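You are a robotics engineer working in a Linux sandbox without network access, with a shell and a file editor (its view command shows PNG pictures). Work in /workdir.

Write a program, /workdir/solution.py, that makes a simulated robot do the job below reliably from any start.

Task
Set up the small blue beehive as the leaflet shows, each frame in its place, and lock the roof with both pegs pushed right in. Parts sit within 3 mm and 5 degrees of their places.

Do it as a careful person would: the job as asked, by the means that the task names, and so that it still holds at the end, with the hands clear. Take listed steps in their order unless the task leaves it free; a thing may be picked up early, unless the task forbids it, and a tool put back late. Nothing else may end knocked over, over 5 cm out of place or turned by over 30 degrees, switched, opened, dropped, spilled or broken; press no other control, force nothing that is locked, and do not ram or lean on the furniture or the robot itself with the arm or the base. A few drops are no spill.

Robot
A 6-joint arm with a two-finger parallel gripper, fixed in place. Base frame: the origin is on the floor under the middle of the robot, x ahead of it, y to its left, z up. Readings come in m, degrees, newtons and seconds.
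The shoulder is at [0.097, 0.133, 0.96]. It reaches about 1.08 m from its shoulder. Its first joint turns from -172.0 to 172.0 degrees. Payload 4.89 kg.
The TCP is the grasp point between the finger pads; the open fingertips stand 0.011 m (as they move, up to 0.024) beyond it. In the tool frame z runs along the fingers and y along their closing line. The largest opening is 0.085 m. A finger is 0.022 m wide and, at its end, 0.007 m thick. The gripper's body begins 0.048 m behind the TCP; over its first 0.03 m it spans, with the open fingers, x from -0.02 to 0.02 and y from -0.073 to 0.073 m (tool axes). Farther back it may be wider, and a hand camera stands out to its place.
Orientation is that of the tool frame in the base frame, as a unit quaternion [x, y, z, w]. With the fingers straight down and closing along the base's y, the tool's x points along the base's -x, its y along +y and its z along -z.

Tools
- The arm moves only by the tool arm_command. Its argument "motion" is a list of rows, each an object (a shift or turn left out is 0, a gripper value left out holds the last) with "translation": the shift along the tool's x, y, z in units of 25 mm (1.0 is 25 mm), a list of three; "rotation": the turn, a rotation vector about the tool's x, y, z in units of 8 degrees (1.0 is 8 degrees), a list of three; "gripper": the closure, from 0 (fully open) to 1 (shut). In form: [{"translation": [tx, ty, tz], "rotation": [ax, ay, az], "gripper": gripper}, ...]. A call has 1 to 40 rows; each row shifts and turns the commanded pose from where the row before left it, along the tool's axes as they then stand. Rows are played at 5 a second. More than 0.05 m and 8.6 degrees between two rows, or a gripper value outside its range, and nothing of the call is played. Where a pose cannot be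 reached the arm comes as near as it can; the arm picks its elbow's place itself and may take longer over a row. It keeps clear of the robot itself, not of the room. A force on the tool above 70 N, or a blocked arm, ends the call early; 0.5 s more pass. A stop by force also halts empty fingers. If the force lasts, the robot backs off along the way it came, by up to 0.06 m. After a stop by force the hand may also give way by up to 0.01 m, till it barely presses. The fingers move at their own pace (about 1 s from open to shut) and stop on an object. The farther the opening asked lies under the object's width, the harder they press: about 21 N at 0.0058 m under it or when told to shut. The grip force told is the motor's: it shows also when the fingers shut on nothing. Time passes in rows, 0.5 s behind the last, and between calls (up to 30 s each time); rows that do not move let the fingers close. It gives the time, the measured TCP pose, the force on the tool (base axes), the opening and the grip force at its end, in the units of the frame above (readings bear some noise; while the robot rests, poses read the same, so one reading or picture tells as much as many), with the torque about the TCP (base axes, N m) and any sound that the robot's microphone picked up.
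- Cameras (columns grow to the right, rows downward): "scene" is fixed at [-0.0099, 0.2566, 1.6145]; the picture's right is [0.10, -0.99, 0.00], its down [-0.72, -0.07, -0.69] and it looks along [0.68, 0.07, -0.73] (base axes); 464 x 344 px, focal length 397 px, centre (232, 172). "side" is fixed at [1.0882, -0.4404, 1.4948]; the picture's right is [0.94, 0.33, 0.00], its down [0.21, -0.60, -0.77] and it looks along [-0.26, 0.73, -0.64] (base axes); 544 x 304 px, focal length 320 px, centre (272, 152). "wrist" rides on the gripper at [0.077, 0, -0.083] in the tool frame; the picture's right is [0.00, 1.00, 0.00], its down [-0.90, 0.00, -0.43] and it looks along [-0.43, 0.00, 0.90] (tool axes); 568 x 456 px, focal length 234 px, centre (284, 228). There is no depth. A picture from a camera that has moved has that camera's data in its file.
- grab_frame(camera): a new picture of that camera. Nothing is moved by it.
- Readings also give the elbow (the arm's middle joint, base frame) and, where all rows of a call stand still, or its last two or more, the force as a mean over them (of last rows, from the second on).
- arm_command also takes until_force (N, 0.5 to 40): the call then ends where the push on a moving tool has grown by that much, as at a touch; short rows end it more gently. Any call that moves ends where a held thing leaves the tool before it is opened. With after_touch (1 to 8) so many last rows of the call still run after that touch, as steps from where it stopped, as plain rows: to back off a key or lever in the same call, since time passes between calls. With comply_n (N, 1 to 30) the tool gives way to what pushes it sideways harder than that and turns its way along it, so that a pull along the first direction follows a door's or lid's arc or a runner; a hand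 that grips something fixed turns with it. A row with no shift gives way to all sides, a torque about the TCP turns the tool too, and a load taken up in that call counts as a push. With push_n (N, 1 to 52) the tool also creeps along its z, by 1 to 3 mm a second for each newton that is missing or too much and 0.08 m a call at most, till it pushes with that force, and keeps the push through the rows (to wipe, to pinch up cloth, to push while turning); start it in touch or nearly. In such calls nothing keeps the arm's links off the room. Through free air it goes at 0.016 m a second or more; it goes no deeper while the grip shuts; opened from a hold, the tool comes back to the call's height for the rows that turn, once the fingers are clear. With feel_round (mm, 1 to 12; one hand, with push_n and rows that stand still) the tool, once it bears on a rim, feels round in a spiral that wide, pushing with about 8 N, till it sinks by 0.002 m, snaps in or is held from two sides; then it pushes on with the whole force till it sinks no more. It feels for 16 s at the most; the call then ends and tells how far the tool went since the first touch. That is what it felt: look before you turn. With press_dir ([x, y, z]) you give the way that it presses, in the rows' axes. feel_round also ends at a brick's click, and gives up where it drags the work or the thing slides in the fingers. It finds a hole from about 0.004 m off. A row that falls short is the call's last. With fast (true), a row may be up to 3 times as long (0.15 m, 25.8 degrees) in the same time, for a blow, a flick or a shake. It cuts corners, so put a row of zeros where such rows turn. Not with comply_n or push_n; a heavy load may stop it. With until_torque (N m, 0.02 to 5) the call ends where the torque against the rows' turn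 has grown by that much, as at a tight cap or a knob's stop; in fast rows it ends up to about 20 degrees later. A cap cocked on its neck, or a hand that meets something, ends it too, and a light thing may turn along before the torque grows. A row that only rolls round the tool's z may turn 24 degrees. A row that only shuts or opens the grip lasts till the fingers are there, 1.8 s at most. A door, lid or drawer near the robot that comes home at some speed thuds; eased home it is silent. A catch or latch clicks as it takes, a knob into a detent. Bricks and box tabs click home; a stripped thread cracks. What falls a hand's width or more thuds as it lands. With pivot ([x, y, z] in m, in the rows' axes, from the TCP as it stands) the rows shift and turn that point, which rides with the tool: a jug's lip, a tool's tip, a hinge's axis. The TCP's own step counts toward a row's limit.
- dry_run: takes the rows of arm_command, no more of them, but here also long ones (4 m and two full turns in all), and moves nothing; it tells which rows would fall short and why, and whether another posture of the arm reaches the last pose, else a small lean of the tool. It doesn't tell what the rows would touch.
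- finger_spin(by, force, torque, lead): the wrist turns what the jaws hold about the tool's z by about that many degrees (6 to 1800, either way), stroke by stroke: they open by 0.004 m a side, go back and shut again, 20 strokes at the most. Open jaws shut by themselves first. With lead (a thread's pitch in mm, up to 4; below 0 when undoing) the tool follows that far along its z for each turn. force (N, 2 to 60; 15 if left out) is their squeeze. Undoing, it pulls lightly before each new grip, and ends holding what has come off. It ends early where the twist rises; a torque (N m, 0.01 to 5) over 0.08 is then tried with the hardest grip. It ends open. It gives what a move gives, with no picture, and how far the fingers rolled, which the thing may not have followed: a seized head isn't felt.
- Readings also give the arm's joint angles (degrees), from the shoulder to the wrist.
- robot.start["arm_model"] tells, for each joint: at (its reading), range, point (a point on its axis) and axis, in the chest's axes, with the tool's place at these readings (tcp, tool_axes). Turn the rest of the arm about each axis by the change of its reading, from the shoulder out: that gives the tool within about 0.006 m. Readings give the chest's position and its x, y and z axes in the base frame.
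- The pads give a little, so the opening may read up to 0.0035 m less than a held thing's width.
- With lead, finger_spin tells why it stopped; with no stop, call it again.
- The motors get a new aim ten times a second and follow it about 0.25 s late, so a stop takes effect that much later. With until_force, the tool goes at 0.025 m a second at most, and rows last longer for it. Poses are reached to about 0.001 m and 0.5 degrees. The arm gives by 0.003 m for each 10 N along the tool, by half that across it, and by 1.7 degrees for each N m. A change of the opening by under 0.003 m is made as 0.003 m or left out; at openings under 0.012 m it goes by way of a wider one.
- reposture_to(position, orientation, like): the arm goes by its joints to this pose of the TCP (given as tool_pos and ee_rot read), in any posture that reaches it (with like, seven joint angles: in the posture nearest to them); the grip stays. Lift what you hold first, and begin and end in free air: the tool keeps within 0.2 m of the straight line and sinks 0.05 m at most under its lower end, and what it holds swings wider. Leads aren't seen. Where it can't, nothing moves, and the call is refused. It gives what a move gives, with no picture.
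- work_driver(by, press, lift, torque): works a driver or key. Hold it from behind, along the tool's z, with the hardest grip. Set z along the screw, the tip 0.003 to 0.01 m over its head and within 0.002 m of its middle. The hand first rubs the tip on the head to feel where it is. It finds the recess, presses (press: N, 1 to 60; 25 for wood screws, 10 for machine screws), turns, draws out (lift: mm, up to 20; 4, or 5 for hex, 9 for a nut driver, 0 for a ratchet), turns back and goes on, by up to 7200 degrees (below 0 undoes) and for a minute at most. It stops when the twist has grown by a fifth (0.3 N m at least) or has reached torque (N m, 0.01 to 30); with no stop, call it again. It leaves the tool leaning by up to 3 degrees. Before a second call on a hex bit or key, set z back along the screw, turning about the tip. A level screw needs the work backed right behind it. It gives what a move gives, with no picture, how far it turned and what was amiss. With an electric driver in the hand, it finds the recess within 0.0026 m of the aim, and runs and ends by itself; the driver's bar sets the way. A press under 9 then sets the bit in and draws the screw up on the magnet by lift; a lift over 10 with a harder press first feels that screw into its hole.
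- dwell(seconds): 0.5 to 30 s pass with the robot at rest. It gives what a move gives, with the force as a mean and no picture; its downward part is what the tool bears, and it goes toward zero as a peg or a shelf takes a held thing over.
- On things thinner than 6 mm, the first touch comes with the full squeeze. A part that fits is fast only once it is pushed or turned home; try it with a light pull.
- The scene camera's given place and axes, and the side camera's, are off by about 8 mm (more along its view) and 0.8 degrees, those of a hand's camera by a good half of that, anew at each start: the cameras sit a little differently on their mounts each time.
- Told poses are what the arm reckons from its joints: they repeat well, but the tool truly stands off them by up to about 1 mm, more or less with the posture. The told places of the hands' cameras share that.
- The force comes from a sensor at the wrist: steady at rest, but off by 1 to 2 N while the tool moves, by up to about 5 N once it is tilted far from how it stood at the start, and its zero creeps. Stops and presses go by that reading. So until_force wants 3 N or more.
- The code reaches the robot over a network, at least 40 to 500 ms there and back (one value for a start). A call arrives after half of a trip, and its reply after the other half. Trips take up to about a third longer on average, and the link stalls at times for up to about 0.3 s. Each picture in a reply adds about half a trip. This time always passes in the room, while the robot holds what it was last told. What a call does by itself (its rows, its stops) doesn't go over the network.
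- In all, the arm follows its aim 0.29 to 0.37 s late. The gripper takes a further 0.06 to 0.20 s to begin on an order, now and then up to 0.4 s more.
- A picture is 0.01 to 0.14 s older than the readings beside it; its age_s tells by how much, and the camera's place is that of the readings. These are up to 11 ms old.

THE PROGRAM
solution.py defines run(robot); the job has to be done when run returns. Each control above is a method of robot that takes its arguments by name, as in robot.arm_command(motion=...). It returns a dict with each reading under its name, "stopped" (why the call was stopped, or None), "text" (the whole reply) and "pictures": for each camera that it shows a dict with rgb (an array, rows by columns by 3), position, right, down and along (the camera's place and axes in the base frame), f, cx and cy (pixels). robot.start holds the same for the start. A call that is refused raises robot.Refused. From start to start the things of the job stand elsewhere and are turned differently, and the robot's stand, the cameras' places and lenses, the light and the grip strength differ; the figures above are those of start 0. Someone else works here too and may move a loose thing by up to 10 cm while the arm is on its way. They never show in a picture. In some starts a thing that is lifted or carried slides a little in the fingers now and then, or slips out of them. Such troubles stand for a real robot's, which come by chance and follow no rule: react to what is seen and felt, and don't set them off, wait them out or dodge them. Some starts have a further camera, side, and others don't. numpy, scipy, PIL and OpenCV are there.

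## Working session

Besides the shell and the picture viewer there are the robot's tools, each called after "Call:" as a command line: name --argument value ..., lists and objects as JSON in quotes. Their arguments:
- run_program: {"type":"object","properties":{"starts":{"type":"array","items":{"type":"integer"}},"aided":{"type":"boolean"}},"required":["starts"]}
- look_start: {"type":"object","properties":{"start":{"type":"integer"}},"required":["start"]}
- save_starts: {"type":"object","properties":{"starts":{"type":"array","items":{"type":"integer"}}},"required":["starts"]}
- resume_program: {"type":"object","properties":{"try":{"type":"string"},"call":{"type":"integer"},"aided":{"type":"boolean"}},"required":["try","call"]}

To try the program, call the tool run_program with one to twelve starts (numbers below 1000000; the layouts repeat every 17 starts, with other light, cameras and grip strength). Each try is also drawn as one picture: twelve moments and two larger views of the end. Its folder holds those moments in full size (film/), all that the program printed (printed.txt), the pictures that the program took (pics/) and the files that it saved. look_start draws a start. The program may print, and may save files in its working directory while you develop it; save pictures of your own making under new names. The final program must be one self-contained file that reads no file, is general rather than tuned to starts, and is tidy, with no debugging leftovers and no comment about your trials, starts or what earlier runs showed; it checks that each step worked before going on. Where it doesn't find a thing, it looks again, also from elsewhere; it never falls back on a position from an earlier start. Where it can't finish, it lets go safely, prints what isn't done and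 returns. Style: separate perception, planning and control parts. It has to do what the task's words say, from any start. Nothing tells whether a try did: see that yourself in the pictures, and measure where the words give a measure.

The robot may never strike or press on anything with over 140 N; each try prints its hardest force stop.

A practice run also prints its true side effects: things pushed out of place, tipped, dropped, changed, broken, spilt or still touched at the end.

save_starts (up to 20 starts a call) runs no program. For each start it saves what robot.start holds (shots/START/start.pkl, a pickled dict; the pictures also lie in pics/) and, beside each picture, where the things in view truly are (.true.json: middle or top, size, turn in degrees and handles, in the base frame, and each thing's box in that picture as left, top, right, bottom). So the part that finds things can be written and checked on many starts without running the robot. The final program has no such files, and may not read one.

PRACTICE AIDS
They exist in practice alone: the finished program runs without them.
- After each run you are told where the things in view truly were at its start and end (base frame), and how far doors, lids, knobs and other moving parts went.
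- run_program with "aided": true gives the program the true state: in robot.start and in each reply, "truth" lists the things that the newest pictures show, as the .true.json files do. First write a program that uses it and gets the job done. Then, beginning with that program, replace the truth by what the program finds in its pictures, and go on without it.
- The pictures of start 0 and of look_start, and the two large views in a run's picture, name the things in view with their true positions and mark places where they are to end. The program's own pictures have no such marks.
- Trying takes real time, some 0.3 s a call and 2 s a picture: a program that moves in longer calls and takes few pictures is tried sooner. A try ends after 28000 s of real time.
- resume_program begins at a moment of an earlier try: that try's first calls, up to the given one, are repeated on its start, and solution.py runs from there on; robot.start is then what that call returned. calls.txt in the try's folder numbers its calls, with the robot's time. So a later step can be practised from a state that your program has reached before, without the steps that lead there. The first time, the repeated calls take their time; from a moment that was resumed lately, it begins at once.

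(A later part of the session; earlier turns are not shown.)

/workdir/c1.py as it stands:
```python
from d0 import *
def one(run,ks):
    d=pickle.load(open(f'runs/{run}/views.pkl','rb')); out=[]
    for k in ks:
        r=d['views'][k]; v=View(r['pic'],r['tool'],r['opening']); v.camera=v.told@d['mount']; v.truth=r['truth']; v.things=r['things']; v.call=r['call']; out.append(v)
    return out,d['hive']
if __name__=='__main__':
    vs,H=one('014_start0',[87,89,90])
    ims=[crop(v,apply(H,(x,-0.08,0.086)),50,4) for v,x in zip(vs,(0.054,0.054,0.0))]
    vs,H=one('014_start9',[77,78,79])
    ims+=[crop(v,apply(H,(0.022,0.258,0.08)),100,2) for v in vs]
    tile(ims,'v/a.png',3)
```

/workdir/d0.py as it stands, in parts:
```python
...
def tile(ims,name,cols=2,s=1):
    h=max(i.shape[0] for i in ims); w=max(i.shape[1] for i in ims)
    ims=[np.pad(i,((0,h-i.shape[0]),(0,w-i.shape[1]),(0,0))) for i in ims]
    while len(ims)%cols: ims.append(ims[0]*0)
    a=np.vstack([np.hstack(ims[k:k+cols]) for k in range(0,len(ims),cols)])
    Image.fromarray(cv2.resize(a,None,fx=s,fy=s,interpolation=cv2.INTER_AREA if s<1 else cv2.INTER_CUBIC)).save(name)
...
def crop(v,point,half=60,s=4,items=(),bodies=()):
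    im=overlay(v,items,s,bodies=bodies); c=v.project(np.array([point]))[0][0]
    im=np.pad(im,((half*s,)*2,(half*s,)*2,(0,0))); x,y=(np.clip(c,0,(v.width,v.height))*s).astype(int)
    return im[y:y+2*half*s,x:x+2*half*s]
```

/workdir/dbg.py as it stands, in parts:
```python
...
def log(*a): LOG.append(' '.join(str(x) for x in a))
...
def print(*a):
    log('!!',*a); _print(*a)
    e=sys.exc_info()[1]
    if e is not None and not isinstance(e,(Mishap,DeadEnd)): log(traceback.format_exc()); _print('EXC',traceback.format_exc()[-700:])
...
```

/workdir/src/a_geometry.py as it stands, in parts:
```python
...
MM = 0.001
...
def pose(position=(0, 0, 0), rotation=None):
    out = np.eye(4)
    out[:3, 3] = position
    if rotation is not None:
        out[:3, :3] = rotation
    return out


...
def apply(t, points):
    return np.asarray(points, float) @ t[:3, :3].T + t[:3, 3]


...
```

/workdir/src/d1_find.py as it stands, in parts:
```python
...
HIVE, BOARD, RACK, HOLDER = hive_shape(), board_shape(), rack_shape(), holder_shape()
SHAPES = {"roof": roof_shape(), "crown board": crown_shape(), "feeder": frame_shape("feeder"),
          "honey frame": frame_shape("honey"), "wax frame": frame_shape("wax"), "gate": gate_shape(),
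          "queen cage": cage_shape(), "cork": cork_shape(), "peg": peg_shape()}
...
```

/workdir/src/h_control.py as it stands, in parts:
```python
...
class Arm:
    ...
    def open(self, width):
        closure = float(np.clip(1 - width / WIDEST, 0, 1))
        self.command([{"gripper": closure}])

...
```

```bash
cd /workdir && cat src/g_grips.py && python - <<'E'
import glob,re
for f in sorted(glob.glob('runs/02[0-4]_*/log.txt')):
    t=open(f).read()
    for blk in t.split('== ')[1:]:
        if not blk.startswith('queen cage'): continue
        w=re.findall(r'plan .*? w(\d+)',blk); L=[re.findall(r'left=\[(\S+) (\S+) (\S+)',l)[0][2] for l in blk.split('\n') if 'feel False' in l]
        print(f[5:16],w,L,re.findall(r'let_go (.*)',blk), re.findall(r'track_held queen cage v\d+ (\S+) .*?d=(\[.*?\])',blk)[:1])
E
```

```text
# ======================================================================================
# Planning: the leaflet's steps, and grips for them
# ======================================================================================

class Step:
    """A part's place in the thing that takes it, and the stops before it where the hand waits and looks.

    The stops are offsets from the place (mm). From the last one the part goes straight in.
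    """

    def __init__(self, name, kind, site, place, *stops):
        self.name, self.kind, self.site, self.place = name, kind, site, place
        self.stops = [pose(MM * np.array(stop)) @ place for stop in stops]
        self.way = -unit(stops[-1])
        self.rest = place @ shift(0, -1 * MM, -1 * MM) @ turn(X, 7) if site == "roof" else place
        self.part = None

    def before(self, distance):
        """The part's pose in its site, this far before its place."""
        return pose(-distance * self.way) @ self.place

    def met_by(self, local):
        """Whether a part with this pose in the site sits in its place. How deep a peg sits is told by touch."""
        off = apply(local, SHAPES[self.kind].middle) - apply(self.rest, SHAPES[self.kind].middle)
        askew = min(gap(local @ symmetry, self.rest)[1] for symmetry in symmetries(self.kind))
        if self.kind == "peg":
            return np.linalg.norm(off * (1, 0.3, 1)) < 3 * MM and askew < 50
        return np.linalg.norm(off) < 2.5 * MM and askew < 20 and local[:3, 2] @ self.rest[:3, 2] > np.cos(np.radians(4))


def set_down(kind, place):
    """A step that only sets a part down, at this pose over the board."""
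    return Step(f"{kind} on the board", kind, "board", place, (0, 0, 25))


def leaflet():
    def place(*millimetres):
        return pose(MM * np.array(millimetres))

    frames = [("honey frame", 1), ("honey frame", 4), ("wax frame", 2), ("wax frame", 3), ("feeder", 5)]
    return [Step("gate in its guides", "gate", "hive", place(0, -72, 12), (0, -20, 40), (0, 0, 36)),
            *(Step(f"{kind} in slot {slot}", kind, "hive", place(36 * (slot - 3), 0, 110), (0, 0, 105), (0, 0, 26))
              for kind, slot in frames),
            Step("crown board on the hive", "crown board", "hive", place(0, 0, 111), (0, 0, 70), (0, 0, 14)),
            Step("cork in the round hole", "cork", "crown board", place(72, 0, 2), (0, 0, 45), (0, 0, 17)),
            Step("queen cage in the slot", "queen cage", "crown board", place(-18, 0, -29), (0, 0, 75), (0, 0, 47)),
            Step("roof on the hive", "roof", "hive", ROOF_PLACE, (0, 0, 85)),
            Step("left peg in", "peg", "roof", place(-54, -75, 11), (0, -60, 0), (0, -27, 0)),
            Step("right peg in", "peg", "roof", place(54, -75, 11), (0, -60, 0), (0, -27, 0))]


def symmetries(kind):
    """The turns after which a part looks and fits the same."""
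    if kind == "cork":
        return [turn(Z, angle) for angle in range(0, 360, 15)]
    if kind == "peg":
        return [turn(Y, angle) for angle in range(0, 360, 90)]
    return [turn(Z, angle) for angle in ((0,) if kind in ("roof", "crown board") else (0, 180))]


def rests(kind):
    """The poses in which a part can be set down on level ground."""
    tipped = {"gate": [turn(X, 90), turn(Y, 90)], "queen cage": [turn(Y, 86)], "cork": [turn(X, 90)],
              "honey frame": [turn(X, 99)], "wax frame": [turn(X, 99)], "feeder": [turn(X, 99)]}
    return [resting(SHAPES[kind], rotation) for rotation in [np.eye(4), *tipped.get(kind, ())]]


class Grip:
    """A way to hold a part: its width there (mm), and the hand's pose at the fingertips in the part's frame."""

    def __init__(self, width, tips, cost=0.0):
        self.width, self.cost = width * MM, cost
        self.tool = tips @ shift(z=-fingertip(self.width))
        self.square = self

    def swayed(self, angle):
        """This grip with the hand tipped sideways. The part may stay wedged so, or come square between the pads."""
        grip, pads = copy.copy(self), shift(z=fingertip(self.width) - 6 * MM)
        grip.tool = self.tool @ pads @ turn(X, angle) @ inverse(pads)
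        grip.width, grip.cost = self.width + abs(angle) / 8 * MM, self.cost + abs(angle) / 2
        return grip


def grip_over(width, x, lowest, heading, lean, cost=0.0):
    """A grip whose pads are centred over a spot on the part's x axis and reach down to a height."""
    tips = turn(Z, heading)[:3, 0] * 5 * np.tan(np.radians(lean)) + (x, 0, lowest + 11 * abs(np.sin(np.radians(lean))))
    return Grip(width, hand_pose(MM * tips, heading, lean), cost + abs(lean) / 20)


def grip_before(width, farthest, lowest, lean, cost):
    """A grip that leans away from a wall behind the part: its pads reach to a limit in y and down to a height."""
    tips = (0, farthest - 11 * np.cos(np.radians(lean)), lowest + 11 * np.sin(np.radians(lean)))
    return Grip(width, hand_pose(MM * np.array(tips), 90, lean), cost)


@functools.cache
def grips(kind):
    """The ways to hold a part of this kind for putting it in its place."""
    if kind == "gate":
        return [grip_before(48, 3, 32, lean, abs(lean - 20) / 10) for lean in (15, 20, 25)]
    if kind == "crown board":
        return [grip_over(20, 23, 14, heading, lean, 2 * abs(np.cos(np.radians(heading))))
                for heading in range(0, 360, 30) for lean in (0, 10)]
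    if kind == "cork":
        return [grip_over(28, 0, 11.5, heading, lean, abs(heading - 90) / 90)
                for heading in (30, 60, 90, 120, 150) for lean in (0, 10)]
    if kind == "queen cage":
        standing = [grip_over(width, 0, 43, heading, lean)
                    for width, heading in ((16, 90), (16, 270), (36, 0), (36, 180)) for lean in (0, 10, 20)]
        return standing + [Grip(36, hand_pose(MM * np.array((-1.5, 0, 46.5)), heading, lean), 3)
                           for heading, lean in ((0, 45), (180, -45))]
    if kind == "roof":
        return [grip_over(16, 0, 102, heading, lean) for heading in (0, 180) for lean in (0, 10, -10, 20, -20)]
    if kind == "peg":
        return [grip_before(16, -3.5, -6.5, lean, abs(lean - 25) / 10) for lean in (20, 25, 30)]
    return [grip_over(22, 0, -8, 90, lean) for lean in (0, 10)]


STEEP = -0.55
SWAYS = [(0,), (6, -6, 12, -12)]
PEG_PUSH = grip_before(0, -24, -9.3, 25, 0)
PAD = MM * np.array([(x, 0, -z) for x in range(-10, 11, 2) for z in range(1, 30, 2)])


def pinch_boxes(kind):
    """Boxes within a part (mm) whose opposite faces can be pinched, each with the axes across which they can."""
    if kind == "gate":
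        return [(((-24, 24), (-4, 4), (0, 52)), (X, Y, Z))]
    if kind == "queen cage":
        return [(((-8, 8), (-18, 18), (40, 54)), (X, Y)), (((-6.5, 6.5), (-15, 15), (0, 40)), (Y,)),
                (((-6.5, 6.5), (-15, 15), (0, 54)), (Z,))]
    if kind == "cork":
        return [(((-14, 14), (-12, 12), (9, 23)), (X,)), (((-10, 10), (-10, 10), (0, 23)), (Z,))]
    if kind == "peg":
        return [(((-8, 8), (-24, 0), (-8, 8)), (X,))]
    if kind in ("roof", "crown board"):
        return []
    body = (-11, 11) if kind == "feeder" else (-9, 9)
    return [(((-11, 11), (-60, 60), (-18, 0)), (X,)), (((-11, 11), (30, 60), (-18, 0)), (X,)),
            ((body, (28, 48), (-85, -13)), (X,)), ((body, (-48, 48), (-85, -65)), (X,)),
            (((-11, 11), (48, 60), (-12, 0)), (Z,))]


def pinch(shape, limits, axis, angle, margin):
    """A grip on a box within a part: as near the part's middle as it can be while the pads stay short of the box's
    far sides. None if too little of the pads would bear, or if the hand would meet the part."""
    low, high = MM * np.array(limits, float).T
    width, across = abs((high - low) @ axis), np.roll(axis, 1)
    anchor = np.where(axis, (low + high) / 2, np.clip(shape.middle, low, high))
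    tips = pose(anchor, np.column_stack([across, axis, np.cross(across, axis)])) @ turn(Y, angle) @ shift(z=7 * MM)
    ahead = np.sign(tips[:3, 2].round(3))
    reach = (ahead * apply(tips, MM * np.array([(-11, 0, 0), (11, 0, 0)]))).max(0)
    tips[:3, 3] -= ahead * np.maximum(reach - np.where(ahead > 0, high, -low) + margin, 0)
    pad = apply(tips, PAD)
    bearing = pad[((pad > low) & (pad < high)).all(1)]
    if len(bearing) < 10:
        return None
    grip = Grip(width / MM, tips, 20 / len(bearing) + np.linalg.norm(bearing.mean(0) - shape.middle) / (30 * MM))
    hand = hand_points(round(width / MM) + 6)[0]
    return grip if clearance(apply(grip.tool, hand), 0, [(shape.solids, np.eye(4))]) > 2 * MM else None


@functools.cache
def moving_grips(kind):
    """All grips that are good enough to move a part to a better spot, or to turn it over."""
    found = [pinch(SHAPES[kind], limits, sign * axis, angle, margin * MM) for limits, axes in pinch_boxes(kind)
             for axis, sign, angle, margin in itertools.product(axes, (1, -1), range(5, 360, 10), (1.3, 3))]
    return grips(kind) + [grip for grip in found if grip]


def swayed(choices, angles):
    return [grip.swayed(angle) for grip in choices for angle in angles]


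class Taking:
    """How to take a part: the turn that renames its sides, the grip, and the hand's opening as it comes."""

    def __init__(self, symmetry, grip, opening, cost):
        self.symmetry, self.grip, self.opening, self.cost = symmetry, grip, opening, cost


class Handling:
    """Chooses grips that suit both where a part lies and where it is to go. `failed` lists tool poses to shun."""

    def __init__(self, planner, scene):
        self.planner, self.scene = planner, scene
        self.failed = []

    def strain(self, tool):
        """A cost for poses near the ends of the arm's range."""
        (_, _, bend, _, _, roll), _ = self.planner.arm.solve(tool)
        return (roll / 150) ** 4 + 2 * ramp(bend, 35, 14)

    def failures(self, tool, distance=6 * MM, angle=8):
        return sum(np.all(np.less(gap(tool, other), (distance, angle))) for other in self.failed)

    def release_gap(self, tool, width, way, bodies, margin=0.8 * MM):
        """How far before this pose the hand has to let go for its opening fingers to stay clear; None if too far."""
        load = Load(width + 4 * MM)
        for distance in MM * np.arange(0, 21):
            if self.planner.free(pose(-distance * way) @ tool, load, bodies) >= margin:
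                return distance
        return None

    def takings(self, kind, at, choices, bodies):
        """Ways to take a part with these grips, each given with a cost: one way for each grip, the best first."""
        options = []
        for symmetry, (grip, cost) in itertools.product(symmetries(kind), choices):
            tool = at @ symmetry @ grip.tool
            if tool[2, 2] < STEEP and self.planner.links(tool) is not None and self.failures(tool) < 2:
                total = cost + grip.cost + self.strain(tool) + 1 + tool[2, 2] + 3 * self.failures(tool)
                options += [Taking(symmetry, grip, min(WIDEST, grip.width + spare * MM), total + more)
                            for spare, more in ((14, 0), (9, 0.5), (6, 1.5))]
        offered = set()
        for option in sorted(options, key=lambda option: option.cost):
            tool, load = at @ option.symmetry @ option.grip.tool, Load(option.opening)
            if (option.grip not in offered and self.planner.free(tool, load, bodies) >= 0.8 * MM
                    and self.planner.standoff(tool, load, bodies) is not None):
                offered.add(option.grip)
                yield option

    def placing(self, tool, width, step, bodies):
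        """The cost of bringing a part to a step's place with the tool at this pose in its frame; None if it cannot."""
        site = self.scene.parts(step.site)[0].at
        last, first = site @ step.place @ tool, site @ step.stops[0] @ tool
        if last[2, 2] > STEEP or self.planner.links(last) is None or self.planner.links(first) is None:
            return None
        if step.site == "board":
            return self.strain(last) if self.planner.free(last, Load(width + 4 * MM), bodies) > 0.8 * MM else None
        early = self.release_gap(last, width, site[:3, :3] @ step.way, bodies)
        return None if early is None else self.strain(last) + early / (5 * MM)

    def spots(self, part):
        """Steps that set a part down on a free stretch of the board, in each way that it can rest."""
        board = self.scene.parts("board")[0]
        others, found = self.scene.occluders(part, board), []
        for rest, yaw in itertools.product(rests(part.kind), range(0, 360, 45)):
            centred = pose(-apply(rest, part.shape.middle) * (1, 1, 0)) @ rest
            places = (flat_pose(x * MM, -110 * MM, 0, yaw) @ centred for x in (60, 0, 120, -60, 180, -120, -180, -240))
            free = (place for place in places
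                    if clearance(apply(board.at @ place, part.shape.surface), 0, others) > 22 * MM)
            found += [set_down(part.kind, place) for place in itertools.islice(free, 1)]
        return found

    def hop(self, takings, onward, bodies):
        """The best of the takings with which the part can be set down on one of these spots, given with their costs."""
        options = [(taking.cost + cost, taking, spot) for cost, spot in onward for taking in takings]
        for _, taking, spot in sorted(options, key=lambda option: option[0]):
            if self.placing(taking.grip.tool, taking.grip.width, spot, bodies) is not None:
                return taking, spot
        return None

    def movings(self, part, at, sways=(0,)):
        """All ways to take a part that has this pose, with grips that are good enough to move it."""
        choices = [(grip, 0) for grip in swayed(moving_grips(part.kind), sways)]
        return list(self.takings(part.kind, at, choices, self.scene.bodies(part)))

    def plan(self, part, step):
        """How to take a part, and the step to take it to: its own if a grip suits both ends, else a spot on the board
        from which it gets there with one or two new grips. None if there is no way."""
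        bodies, board = self.scene.bodies(part), self.scene.parts("board")[0].at

        @functools.cache
        def suitable(sways):
            choices = [(grip, self.placing(grip.tool, grip.width, step, bodies))
                       for grip in swayed(grips(part.kind), sways)]
            return [(grip, cost) for grip, cost in choices if cost is not None]

        def direct(at, sways=(0,)):
            return next(self.takings(part.kind, at, suitable(sways), bodies), None)

        for sways in SWAYS:
            if taking := direct(part.at, sways):
                return taking, step
            takings, spots = self.movings(part, part.at, sways), self.spots(part)
            last = [(taking.cost, spot) for spot in spots if (taking := direct(board @ spot.place))]
            if found := self.hop(takings, last, bodies):
                return found
            for spot in spots:
                found = self.hop(takings, [(0, spot)], bodies)
                if found and self.hop(self.movings(part, board @ spot.place), last, bodies):
                    return found
        return None

    def plan_aside(self, part):
        """How to take a part that is badly placed, and any spot on the board for it, best upright; or None."""
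        spots = [(10 * (1 - spot.place[2, 2]), spot) for spot in self.spots(part)]
        plans = (self.hop(self.movings(part, part.at, sways), spots, self.scene.bodies(part)) for sways in SWAYS)
        return next(filter(None, plans), None)

    def blocker(self, part, step):
        """A loose part that lies so near to this one that the hand cannot get at it, and can be moved; or None."""
        surface = apply(part.at, part.shape.surface)
        near = [other for other in self.scene.loose()
                if other is not part and clearance(surface, 0, [(other.shape.solids, other.at)]) < 18 * MM]
        if near and self.plan(part, step) is None:
            return next(filter(self.plan_aside, near), None)
        return None
020_start51 ['30'] [] [] []
020_start53 ['16'] ['45.1', '45.1', '25.8', '46.1', '7.0'] ['True off=[0.2 -0.2 0.1 -0.1 0.1 -0.0]'] [('firm', '[-0.2 0.1 -0.0 0.1 0.0 -0.0]')]
020_start54 ['16'] ['7.2'] ['True off=[0.2 -0.2 0.2 -0.3 0.2 0.0]'] [('firm', '[0.2 0.1 0.0 0.1 -0.0 0.0]')]
020_start55 ['36'] [] [] []
020_start55 ['36'] [] [] []
020_start59 ['36'] ['6.9'] ['True off=[0.3 -0.3 0.6 0.1 0.1 0.1]'] [('firm', '[0.4 0.3 0.3 0.1 -0.1 -0.0]')]
020_start60 ['36'] ['6.1'] ['True off=[-0.0 -0.4 0.3 0.2 -0.3 -0.0]'] [('firm', '[0.3 0.3 0.0 0.1 -0.2 -0.0]')]
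020_start61 ['16'] ['6.0'] ['True off=[0.3 -0.3 0.1 0.1 0.2 -0.1]'] [('firm', '[0.0 0.0 -0.0 -0.1 0.0 0.0]')]
021_start51 ['30'] [] [] []
021_start51 ['30', '30'] ['7.2'] ['False off=[-0.1 -0.3 0.1 0.4 -0.0 -0.0]'] [('firm', '[0.2 0.0 -0.0 0.0 0.1 -0.0]')]
021_start51 ['36'] [] ['True off=[0.2 -0.2 0.3 -0.1 -0.1 0.0]'] [('firm', '[0.0 0.1 -0.0 0.0 -0.0 0.0]')]
021_start51 ['36'] ['7.9'] ['True off=[1.1 -0.6 0.7 0.2 0.2 -0.1]'] [('SLID', '[-0.4 0.7 -1.3 0.4 0.5 -0.2]')]
021_start52 ['30'] ['6.4'] ['False off=[-0.0 -0.1 0.3 0.2 -0.0 -0.0]'] [('SLID', '[7.9 -0.4 0.0 -0.4 1.6 -0.0]')]
021_start52 ['36'] [] ['True off=[0.2 0.5 0.1 -0.2 -0.2 -0.1]'] [('SLID', '[2.7 -0.0 -0.3 -0.0 -2.9 0.0]')]
021_start53 ['16'] [] [] []
021_start53 ['54', '54'] ['6.9'] ['False off=[-0.2 -1.0 0.2 -0.0 -0.0 0.0]'] [('firm', '[-0.4 -0.3 0.1 0.1 -0.0 0.1]')]
021_start53 ['36'] ['26.5', '26.8', '26.8', '21.7', '26.5', '25.4', '23.9', '29.9', '30.1', '29.6', '5.5'] ['False off=[-4.4 0.5 0.6 -0.0 0.0 3.1]'] [('SLID', '[0.5 -0.3 1.8 -0.2 -0.5 -0.2]')]
021_start53 ['16'] ['6.5'] ['True off=[0.5 -0.5 -0.1 0.1 0.2 0.1]'] [('firm', '[-0.3 -0.2 -0.1 -0.1 0.0 -0.1]')]
021_start54 ['16'] [] [] []
021_start54 ['36'] ['7.5'] ['True off=[0.7 -0.4 0.7 0.2 0.1 0.1]'] [('firm', '[0.2 -0.0 0.2 -0.0 0.0 0.0]')]
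021_start55 ['36'] ['44.9', '7.4'] ['True off=[0.6 -0.0 0.7 -0.0 -0.0 0.0]'] [('firm', '[0.1 0.1 0.1 0.0 0.0 -0.0]')]
021_start57 ['16'] ['6.4'] ['True off=[-0.2 0.1 0.4 0.1 -0.1 0.1]'] [('firm', '[0.2 0.2 0.0 0.1 -0.0 0.0]')]
021_start59 ['36'] ['7.8'] ['True off=[0.8 -0.1 0.6 -0.0 0.1 0.0]'] [('SLID', '[0.3 0.5 -2.8 0.3 -0.6 0.0]')]
021_start60 ['36'] [] [] []
021_start60 ['36'] ['7.4'] ['True off=[1.0 -0.4 0.7 0.3 0.1 -0.1]'] [('firm', '[0.1 0.2 -0.1 0.0 -0.1 -0.0]')]
021_start62 ['30'] [] [] []
021_start62 ['30'] [] [] []
021_start62 ['30'] [] [] []
021_start62 ['36'] [] [] []
021_start62 ['36'] [] ['True off=[0.4 0.2 0.6 -0.2 0.1 0.1]'] [('firm', '[-0.6 0.0 -0.1 0.0 0.3 0.0]')]
023_start63 ['16'] ['6.4'] ['True off=[-0.1 -0.3 0.2 0.1 -0.1 0.0]'] [('firm', '[0.1 -0.4 -0.1 -0.1 -0.0 0.0]')]
023_start64 ['16'] ['7.1'] ['True off=[-0.1 0.0 0.2 -0.0 -0.1 0.1]'] [('firm', '[0.4 -0.1 -0.1 0.0 -0.0 0.1]')]
023_start65 ['36'] ['6.1'] ['True off=[0.2 -0.0 0.6 -0.1 -0.1 0.2]'] [('firm', '[0.6 0.2 0.2 0.0 -0.2 -0.0]')]
023_start66 ['16'] ['6.9'] ['True off=[0.4 0.1 0.4 0.0 0.1 0.2]'] [('SLID', '[0.1 -0.7 -4.2 -0.8 -0.0 0.1]')]
023_start67 ['16'] ['6.9'] ['True off=[0.4 0.3 0.1 -0.3 0.2 0.2]'] [('firm', '[0.0 0.1 0.1 0.0 -0.0 0.0]')]
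023_start68 ['30'] ['5.6'] ['False off=[-0.0 -1.0 0.1 -0.8 -0.0 0.1]'] [('firm', '[0.1 -0.1 0.0 -0.0 0.1 -0.0]')]
023_start68 ['36'] [] ['True off=[0.0 0.4 0.0 -0.1 -0.2 -0.1]'] [('firm', '[-0.2 0.1 -0.7 0.0 0.0 0.0]')]
023_start69 ['30'] ['6.4'] ['False off=[-0.1 -0.1 -0.6 0.7 -0.0 -0.0]'] [('firm', '[0.2 -0.2 -0.2 -0.0 0.2 0.0]')]
023_start69 ['36'] [] ['True off=[0.0 0.0 0.2 0.1 -0.1 -0.2]'] [('firm', '[-0.1 -0.2 -0.3 -0.0 -0.0 -0.0]')]
023_start70 ['16'] [] [] []
023_start70 ['16'] ['47.1', '46.3', '8.0'] ['True off=[0.3 -0.6 -0.2 0.1 0.1 0.1]'] [('firm', '[0.1 -0.3 -0.2 0.1 0.0 0.0]')]
023_start71 ['16'] ['6.1'] ['True off=[-0.1 -0.9 0.6 0.2 -0.1 0.1]'] [('firm', '[0.0 0.1 0.1 -0.0 -0.0 0.0]')]
023_start72 ['36'] ['7.6'] ['True off=[1.0 -0.1 1.2 0.1 0.1 -0.0]'] [('firm', '[0.3 -0.0 0.3 -0.0 0.0 0.0]')]
023_start73 ['16'] ['6.6'] ['True off=[-0.1 -0.2 0.4 -0.1 0.0 -0.0]'] [('firm', '[0.4 0.2 0.0 0.1 -0.0 0.1]')]
023_start74 ['16'] ['5.6'] ['True off=[0.3 -0.4 0.4 -0.1 0.1 0.0]'] [('firm', '[0.1 0.1 0.0 0.0 -0.0 0.0]')]
024_start10 ['16'] ['46.6', '45.5', '7.4'] ['True off=[0.3 -0.2 0.1 -0.1 0.1 0.5]'] [('firm', '[-0.2 0.0 -0.0 0.1 0.0 -0.1]')]
024_start77 ['36'] ['7.9'] ['True off=[0.9 -0.1 0.9 0.0 0.2 0.0]'] [('firm', '[-0.1 -0.1 -0.1 -0.0 0.0 0.0]')]
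024_start78 ['16'] ['6.4'] ['True off=[0.0 -0.2 0.0 -0.0 0.0 -0.0]'] [('firm', '[-0.1 -0.3 -0.1 -0.1 0.0 -0.0]')]
024_start80 ['16'] [] [] []
024_start80 ['16'] ['7.2'] ['True off=[0.1 0.0 0.1 -0.2 0.0 -0.0]'] [('firm', '[-0.0 0.0 -0.1 0.1 0.0 0.0]')]
024_start81 ['16'] ['5.7'] ['True off=[-0.3 -0.1 0.3 0.0 -0.1 -0.0]'] [('firm', '[0.1 0.2 0.1 0.1 -0.0 0.0]')]
024_start82 ['36'] ['8.5'] ['True off=[0.7 0.3 0.4 -0.0 0.1 -0.1]'] [('firm', '[0.1 -0.2 -0.1 -0.0 -0.1 0.0]')]
024_start83 ['16'] ['7.4'] ['True off=[-0.4 -0.2 0.2 0.0 -0.2 -0.0]'] [('firm', '[-0.3 0.3 0.2 0.1 0.0 -0.1]')]
024_start84 ['16'] ['7.1'] ['True off=[0.3 0.6 0.5 -0.3 0.0 0.1]'] [('firm', '[-0.1 0.1 0.0 0.1 0.0 -0.0]')]
024_start85 ['30'] ['6.7'] ['False off=[0.1 -0.3 -0.4 -0.2 0.0 0.0]'] [('firm', '[-0.2 0.1 0.2 0.0 0.1 0.0]')]
024_start85 ['36'] [] ['True off=[0.1 0.4 0.0 -0.1 -0.3 -0.1]'] [('firm', '[0.2 0.1 0.3 0.0 -0.1 0.0]')]
024_start86 ['30'] [] [] []
024_start86 ['30'] ['5.9'] ['False off=[-0.1 0.0 0.6 0.6 -0.0 -0.0]'] [('SLID', '[2.2 0.0 1.5 0.2 0.9 0.0]')]
024_start86 ['36'] ['5.4'] ['True off=[-0.1 0.1 -0.3 -0.2 -0.2 -0.1]'] [('firm', '[-0.1 0.1 -0.3 0.0 0.0 0.0]')]
024_start90 ['16'] ['7.9'] ['True off=[0.3 -0.4 0.1 0.0 0.2 0.1]'] [('firm', '[0.2 0.0 -0.1 0.0 -0.0 0.0]')]
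024_start94 ['36'] ['9.6', '8.7', '9.9', '9.8', '9.3', '9.1', '9.9', '9.9', '9.3', '49.2', '5.3'] ['False off=[-1.6 -0.3 0.1 0.0 0.0 0.4]'] [('firm', '[-0.2 -0.1 -0.5 -0.0 -0.3 0.0]')]
024_start94 ['16'] ['7.3'] ['True off=[-0.5 -0.3 0.7 -0.2 -0.3 -0.1]'] [('firm', '[0.0 -0.2 -0.0 -0.1 0.0 0.0]')]
```

```bash
cd /workdir && awk '/== crown board/{f=1} f{print NR": "$0} /== roof/{n++; if(n>1) exit}' runs/024_start90/log.txt | grep -E "==|track hive|track crown|!!|placed|refit" | cut -c1-150 | head -60; echo; awk '/== crown board/{f=1} f{print NR": "$0} /== cork/{exit}' runs/024_start85/log.txt | cut -c1-190 | head -70
```

```text
110: == crown board on the hive #146 t=299
111:    track hive v[49, 50, 51] True d=[-0.4 0.0 -0.2 0.0 0.0 0.0] 0.88/1813
113:    track crown board v[52] True d=[0.3 0.1 0.0 -0.0 -0.0 0.1] 0.92/346
115:    track crown board v[53] True d=[0.3 -0.0 -0.1 -0.0 0.0 -0.1] 0.81/300
119:    track hive v[54] True d=[-0.1 -0.2 -0.0 -0.0 -0.0 -0.1] 0.91/159
121:    track hive v[55] True d=[-0.8 0.3 0.1 -0.0 0.0 0.1] 0.94/126
125:    track hive v[56] None d=[0.0 0.0 0.0 0.0 0.0 0.0] 0.93/87
126:    track_placed crown board v[56] True d=[-0.3 -0.2 -0.3 0.1 -0.7 0.0] 0.82/346 0.80/306 0.82/346 0.82/346 0.40/340
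128: == cork in the round hole #172 t=356
136:    track hive v[59] True d=[1.1 -0.5 0.1 0.0 0.0 0.1] 0.60/350 0.62/376 0.62/376 0.62/376
137:    track crown board v[59] True d=[-1.1 0.7 0.4 0.0 0.0 0.2] 0.77/297
139:    track hive v[60] True d=[0.4 0.0 0.1 -0.0 -0.0 0.0] 0.69/360 0.68/365 0.59/328 0.58/329
140:    track crown board v[60] True d=[-0.2 0.0 -0.1 0.0 0.0 0.0] 0.66/249 0.56/271 0.56/272 0.67/245
144:    track hive v[61] True d=[-0.3 0.3 0.0 0.0 -0.0 -0.0] 0.64/315 0.68/328 0.68/332 0.65/289
145:    track crown board v[61] True d=[0.3 0.1 0.2 -0.0 0.0 -0.0] 0.78/286
146:    track_placed cork v[61] True d=[0.5 -0.5 -0.3 -0.1 0.0 -0.0] 0.93/67
148: == queen cage in the slot #189 t=392
158:    track hive v[65] True d=[-0.7 0.3 -0.1 0.0 0.0 0.3] 0.78/179
159:    track crown board v[65] True d=[0.1 -0.6 -0.7 -0.0 0.0 -0.5] 0.92/282
161:    track hive v[66] True d=[-0.2 0.4 -0.1 -0.0 -0.0 0.4] 0.72/208
162:    track crown board v[66] True d=[0.5 -0.4 0.1 -0.0 0.0 -0.4] 0.87/273
166:    track hive v[67] True d=[-1.1 1.2 -0.0 -0.0 0.0 0.6] 0.63/177 0.62/229 0.62/174 0.61/210
167:    track crown board v[67] True d=[1.4 -0.6 -0.1 -0.0 0.0 -0.6] 0.86/272
168:    track_placed queen cage v[67] True d=[0.3 -0.4 0.1 0.0 0.2 0.1] 1.00/67
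170: == roof on the hive #209 t=433
171:    track hive v[68, 69, 70] True d=[1.6 -2.1 -0.3 -0.0 -0.0 -1.4] 0.82/846
172:    track_placed cork v[68, 69, 70] True d=[-1.1 3.3 0.7 -0.3 -0.2 -0.0] 0.78/186 0.80/169 0.81/168 0.41/165 0.40/165
173:    refit cork v[71, 72, 73] True d=[0.1 0.4 -0.1 -0.0 -0.0 -0.0] 0.81/216 0.88/209 0.44/255 0.42/252 0.87/210 0.88/208 0.44/235 0.40/220 0.40/221
174: !! roof on the hive: an earlier part has left its place
175: == cork in the round hole #221 t=463
185:    track hive v[77] True d=[0.8 -0.3 0.3 0.0 0.0 0.1] 0.72/319
186:    track crown board v[77] True d=[-2.0 0.9 1.0 0.0 0.0 1.1] 0.83/290
188:    track hive v[78] True d=[0.0 0.2 0.3 0.0 0.0 0.1] 0.70/298 0.72/298 0.77/260 0.72/298
189:    track crown board v[78] True d=[0.2 0.1 -0.2 0.0 0.0 -0.0] 0.80/284
191:    track hive v[79] True d=[0.1 0.1 0.3 -0.1 -0.0 -0.0] 0.84/354
192:    track crown board v[79] True d=[-0.2 -0.2 -0.3 -0.0 -0.0 -0.1] 0.87/233
196:    track hive v[80] True d=[0.1 0.7 -0.1 0.1 -0.0 -0.5] 0.70/253 0.74/304 0.74/304 0.75/304
197:    track crown board v[80] True d=[0.1 -0.1 -0.0 0.0 0.0 0.8] 0.86/283
198:    track_placed cork v[80] True d=[0.0 -0.3 -0.1 -0.1 -0.0 -0.0] 0.94/71
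200: == roof on the hive #242 t=497

118: == crown board on the hive #169 t=402
119:    track hive v[55, 56, 57] True d=[-0.4 0.2 -0.3 0.0 0.0 -0.0] 0.78/1803
120:    track_placed gate v[55, 56, 57] True d=[-0.7 -1.9 8.2 -7.3 1.8 1.0] 0.56/144 0.89/133 0.88/133 0.88/134 0.91/171
121:    refit gate v[58, 59, 60, 61] False d=[0.0 0.0 0.0 0.0 0.0 0.0] 0.47/434 0.66/386
122:    stray gate v[62, 63, 64, 65, 66] near [  1. -70.] None
123:    stray gate v[67, 68, 69, 70, 71] near [  -0. -140.] None
124:    stray gate v[72, 73, 74, 75, 76] near [-0. 90.] None
125:    stray gate v[77, 78, 79, 80, 81] near [ 220. -140.] [  8. -74.  46.] tilt 95
126:    refit gate v[77, 78, 79, 80, 81, 82, 83, 84, 85] False d=[0.0 0.0 0.0 0.0 0.0 0.0] 0.50/1088 0.56/975 0.58/876 0.58/876 0.62/852 0.62/852 0.66/852 0.62/772 0.66/852
127:    stray gate v[86, 87, 88, 89, 90] near [-220. -140.] [ -2. -72.  40.] tilt 96
128:    refit gate v[86, 87, 88, 89, 90, 91, 92, 93, 94] True d=[-27.0 -0.2 25.6 -1.1 88.6 -0.4] 0.62/967 0.61/972 0.61/819 0.61/819 0.61/972 0.61/972 0.68/942 0.61/840 0.68/942
129: !! crown board on the hive: an earlier part has left its place
130: == gate in its guides #252 t=680
131:    plan gate in its guides z1.0 cost 0.1 w48 open62 at [-5.4 -71.8 13.4 -11.7 1.0 -178.6]
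132:    track gate v[95] True d=[-0.3 -1.0 -0.1 -0.2 0.0 1.2] 0.61/140 0.67/138 0.58/149 0.67/138
133:    #257 feel True left=[-0.1 0.1 -0.8 -0.2 -0.0 0.2] F=[ 0.9  0.1 -0.1] M=[0.02 0.17 0.02]
134:    track gate v[96] False d=[0.0 0.0 0.0 0.0 0.0 0.0] 0.44/139 0.48/155 0.45/159 0.48/155
135:    stray gate v[97, 98, 99, 100, 101] near [ -2. -73.] None
136:    stray gate v[102, 103, 104, 105, 106] near [  -0. -140.] [  1. -72.  38.] tilt 1
137:    refit gate v[102, 103, 104, 105, 106, 107, 108, 109, 110] True d=[-0.0 0.2 -0.3 -0.0 -0.0 0.2] 0.72/863 0.75/836 0.63/879 0.63/879 0.74/826 0.74/826 0.63/987 0.54/977 0.63/987
138: !! gate in its guides: the gate is not where it was
139: == gate in its guides #287 t=790
140: == crown board on the hive #287 t=790
141:    track hive v[111, 112, 113] True d=[-0.2 -0.1 0.2 0.0 0.0 0.0] 0.76/1901
142:    plan crown board on the hive z1.0 cost 0.0 w20 open34 at [-270.4 -145.2 0.0 -0.0 -0.0 -0.1]
143:    track crown board v[114] True d=[0.2 -0.7 0.2 0.0 -0.0 0.1] 0.85/344
144:    #298 feel True left=[-1.8 0.4 0.4 0.1 -0.1 0.0] F=[ 1.1 -0.2  0.4] M=[0.03 0.15 0.03]
145:    track crown board v[115] True d=[0.3 0.1 -0.4 0.0 -0.0 0.1] 0.79/298
146:    #300 feel True left=[-0.6 0.3 0.7 0.1 -0.1 -0.1] F=[ 1.  -0.8  0.7] M=[0.1  0.14 0.01]
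147:    track crown board v[116] True d=[0.1 -0.3 -0.0 0.0 0.0 -0.0] 0.78/301
148:    #302 shut 20.1
149:    #303 feel True left=[-0.6 -0.0 -0.0 -0.1 -0.0 -0.0] F=[ 0.8  0.  -1.4] M=[-0.01  0.09  0.  ]
150:    track_held crown board v117 firm d=[0.6 0.2 0.3 0.2 -0.2 -0.3] 0.89/297 0.87/297 0.87/297 0.36/294
151:    track hive v[117] True d=[-0.1 -0.3 -0.3 -0.0 -0.0 0.0] 0.80/336
152:    track_held crown board v118 firm d=[-0.1 0.1 -0.0 0.0 -0.0 0.0] 0.85/295 0.85/294 0.85/294 0.25/292
153:    track hive v[118] True d=[-0.2 -0.3 -0.2 -0.0 -0.0 -0.0] 0.88/334
154:    #308 trim n=0 from=[0.35 0.07] to=[0.35 0.07]
155:    #309 stopped=stopped in row 12: the force on the tool changed by as much as was asked; the commanded pose now lies on the row's line, as far along as the tool got F=[ 0.6 -1.1  0.8] 
156:    #309 feel False left=[0.6 -0.1 6.9 -0.1 0.3 0.1] F=[ 0.6 -1.1  0.8] M=[0.14 0.1  0.  ]
157:    track hive v[119] True d=[0.3 -0.0 -0.0 0.0 0.0 0.0] 0.61/259 0.62/261 0.49/259 0.48/234
158:    track_placed crown board v[119] True d=[0.2 1.0 0.7 0.5 0.1 -0.0] 0.87/345 0.84/345 0.84/345 0.85/345 0.85/344
159:    let_go True off=[0.2 1.0 0.7 0.5 0.1 -0.0]
160: == cork in the round hole #312 t=850
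```

```bash
cd /workdir && cat > u1.py <<'E'
from c2 import *
vs,H=one('024_start85',[55,56,57,58,59,60,61])
ims=[]
for v in vs[:4]+vs[6:]:
    hv=[at for n,at in vs[1].things if n=='hive'][0]
    g=hv@pose(MM*np.array((0,-72,12)))
    ims.append(crop(v,apply(g,(0,0,0.03)),45,4)); ims.append(crop(v,apply(g,(0,0,0.03)),45,4,[(SHAPES['gate'],g)],[(HIVE.solids,hv)]))
tile(ims,'v/a.png',4)
E
python u1.py; cat c2.py; grep -h "track_placed gate" runs/02[34]_*/log.txt | cut -c1-150
```

```text
from c1 import *
def scene_from(v,H):
    sc=Scene(); sc.begin(H); sc.things=[]
    for k,at in v.things: sc.things.append(Thing(k,ALL[k],at))
    sc.hive=sc.parts('hive')[0]
    return sc
def planner_of(run):
    import re
    k=int(re.search(r'start(\d+)',run).group(1))
    return Planner(pickle.load(open(f'shots/{k%17}/start.pkl','rb')))
if __name__=='__main__':
    vs,H=one('018_start33',[77]); v=vs[0]; sc=scene_from(v,H); pl=planner_of('018_start33')
    for d in (0,10,20,25,40,70):
        tool=v.tool@shift(z=d*MM)
        print(d,[(t.kind,round(1000*pl.free(tool,Load(0.03),[(t.shape.solids,t.at)]),1)) for t in sc.things if pl.free(tool,Load(0.03),[(t.shape.solids,t.at)])<0.029], apply(inverse(H),tool[:3,3])*1000, (inverse(H)@tool)[:3,2],(inverse(H)@tool)[:3,0])
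    ims=[v.rgb]
    vs,H=one('018_start32',[90]); v=vs[0]
    ims.append(overlay(v,[(SHAPES['peg'],at) for k,at in v.things if k=='peg'],1))
    tile(ims,'v/a.png',2)
   track_placed gate v[21] True d=[-0.3 -0.0 -0.3 0.1 0.0 0.0] 1.00/124
   track_placed gate v[21] True d=[0.1 -1.0 0.4 -1.9 0.0 0.0] 0.77/144 0.91/100 0.77/132 0.78/134 0.37/151
   track_placed gate v[21] True d=[0.1 0.1 -0.1 -0.2 -0.1 0.1] 0.96/144
   track_placed gate v[20] True d=[0.1 0.7 -0.3 -0.2 -0.0 2.7] 0.86/144 0.99/115 0.78/128 0.77/132 0.46/141
   track_placed gate v[20] True d=[-0.3 0.1 -0.0 -0.9 -0.1 0.9] 0.84/124 1.00/103 0.74/131 0.74/132 0.48/150
   track_placed gate v[21] True d=[0.1 -0.0 -0.2 -0.2 -0.2 -0.0] 0.95/144
   track_placed gate v[21] True d=[0.0 -0.3 -0.5 -1.5 -0.2 0.9] 0.77/144 0.90/113 0.72/136 0.71/139 0.48/150
   track_placed gate v[20] True d=[-0.1 0.1 -0.2 -0.1 -0.1 -0.1] 0.94/144
   track_placed gate v[20] True d=[0.3 -0.2 -0.2 -0.1 0.1 -0.0] 0.94/144
   track_placed gate v[21] True d=[-0.7 0.1 -0.1 -0.1 0.0 0.1] 1.00/143
   track_placed gate v[37] True d=[-0.3 0.4 -0.2 0.5 -0.1 0.2] 0.79/126 0.90/130 0.73/133 0.74/137 0.49/151
   track_placed gate v[21] True d=[0.8 0.0 -0.4 0.2 -0.2 0.1] 0.94/123
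   track_placed gate v[21] True d=[0.3 -0.6 -0.5 -0.2 0.0 0.1] 0.90/122
   track_placed gate v[21] True d=[-0.7 -0.3 -0.3 -0.4 0.1 -0.0] 0.94/143
   track_placed gate v[21] True d=[-0.3 0.3 -0.0 -0.1 -0.1 0.0] 1.00/144
   track_placed gate v[21] True d=[-0.1 -0.2 -0.3 0.1 0.1 -0.1] 1.00/123
   track_placed gate v[20] True d=[0.2 -0.3 -0.1 -0.2 -0.1 0.1] 0.94/144
   track_placed gate v[22] True d=[0.1 -0.3 -0.4 -0.1 0.1 0.0] 0.96/136
   track_placed gate v[21] True d=[-0.1 -0.2 -0.1 -0.3 -0.2 0.1] 1.00/144
   track_placed gate v[20] True d=[0.1 -0.0 -0.2 -0.3 0.1 -0.1] 1.00/144
   track_placed gate v[20] True d=[0.5 0.2 -0.1 0.4 0.0 -0.0] 0.74/143 0.86/139 0.70/134 0.71/137 0.47/151
   track_placed gate v[55, 56, 57] True d=[-0.7 -1.9 8.2 -7.3 1.8 1.0] 0.56/144 0.89/133 0.88/133 0.88/134 0.91/171
   track_placed gate v[21] True d=[-0.4 -0.4 -0.7 -1.4 -0.2 -3.3] 0.79/128 0.94/112 0.72/146 0.72/148 0.48/149
   track_placed gate v[60, 61, 62] True d=[-1.5 -1.4 -4.4 -3.1 1.6 2.9] 0.56/144 0.91/124 0.91/124 0.91/125 0.91/172
   track_placed gate v[21] True d=[0.1 -0.3 -0.2 -0.4 -0.1 0.1] 0.94/144
   track_placed gate v[23] True d=[-0.1 0.1 -0.2 0.3 -0.0 0.1] 0.77/144 0.85/131 0.67/135 0.67/135 0.49/151
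```

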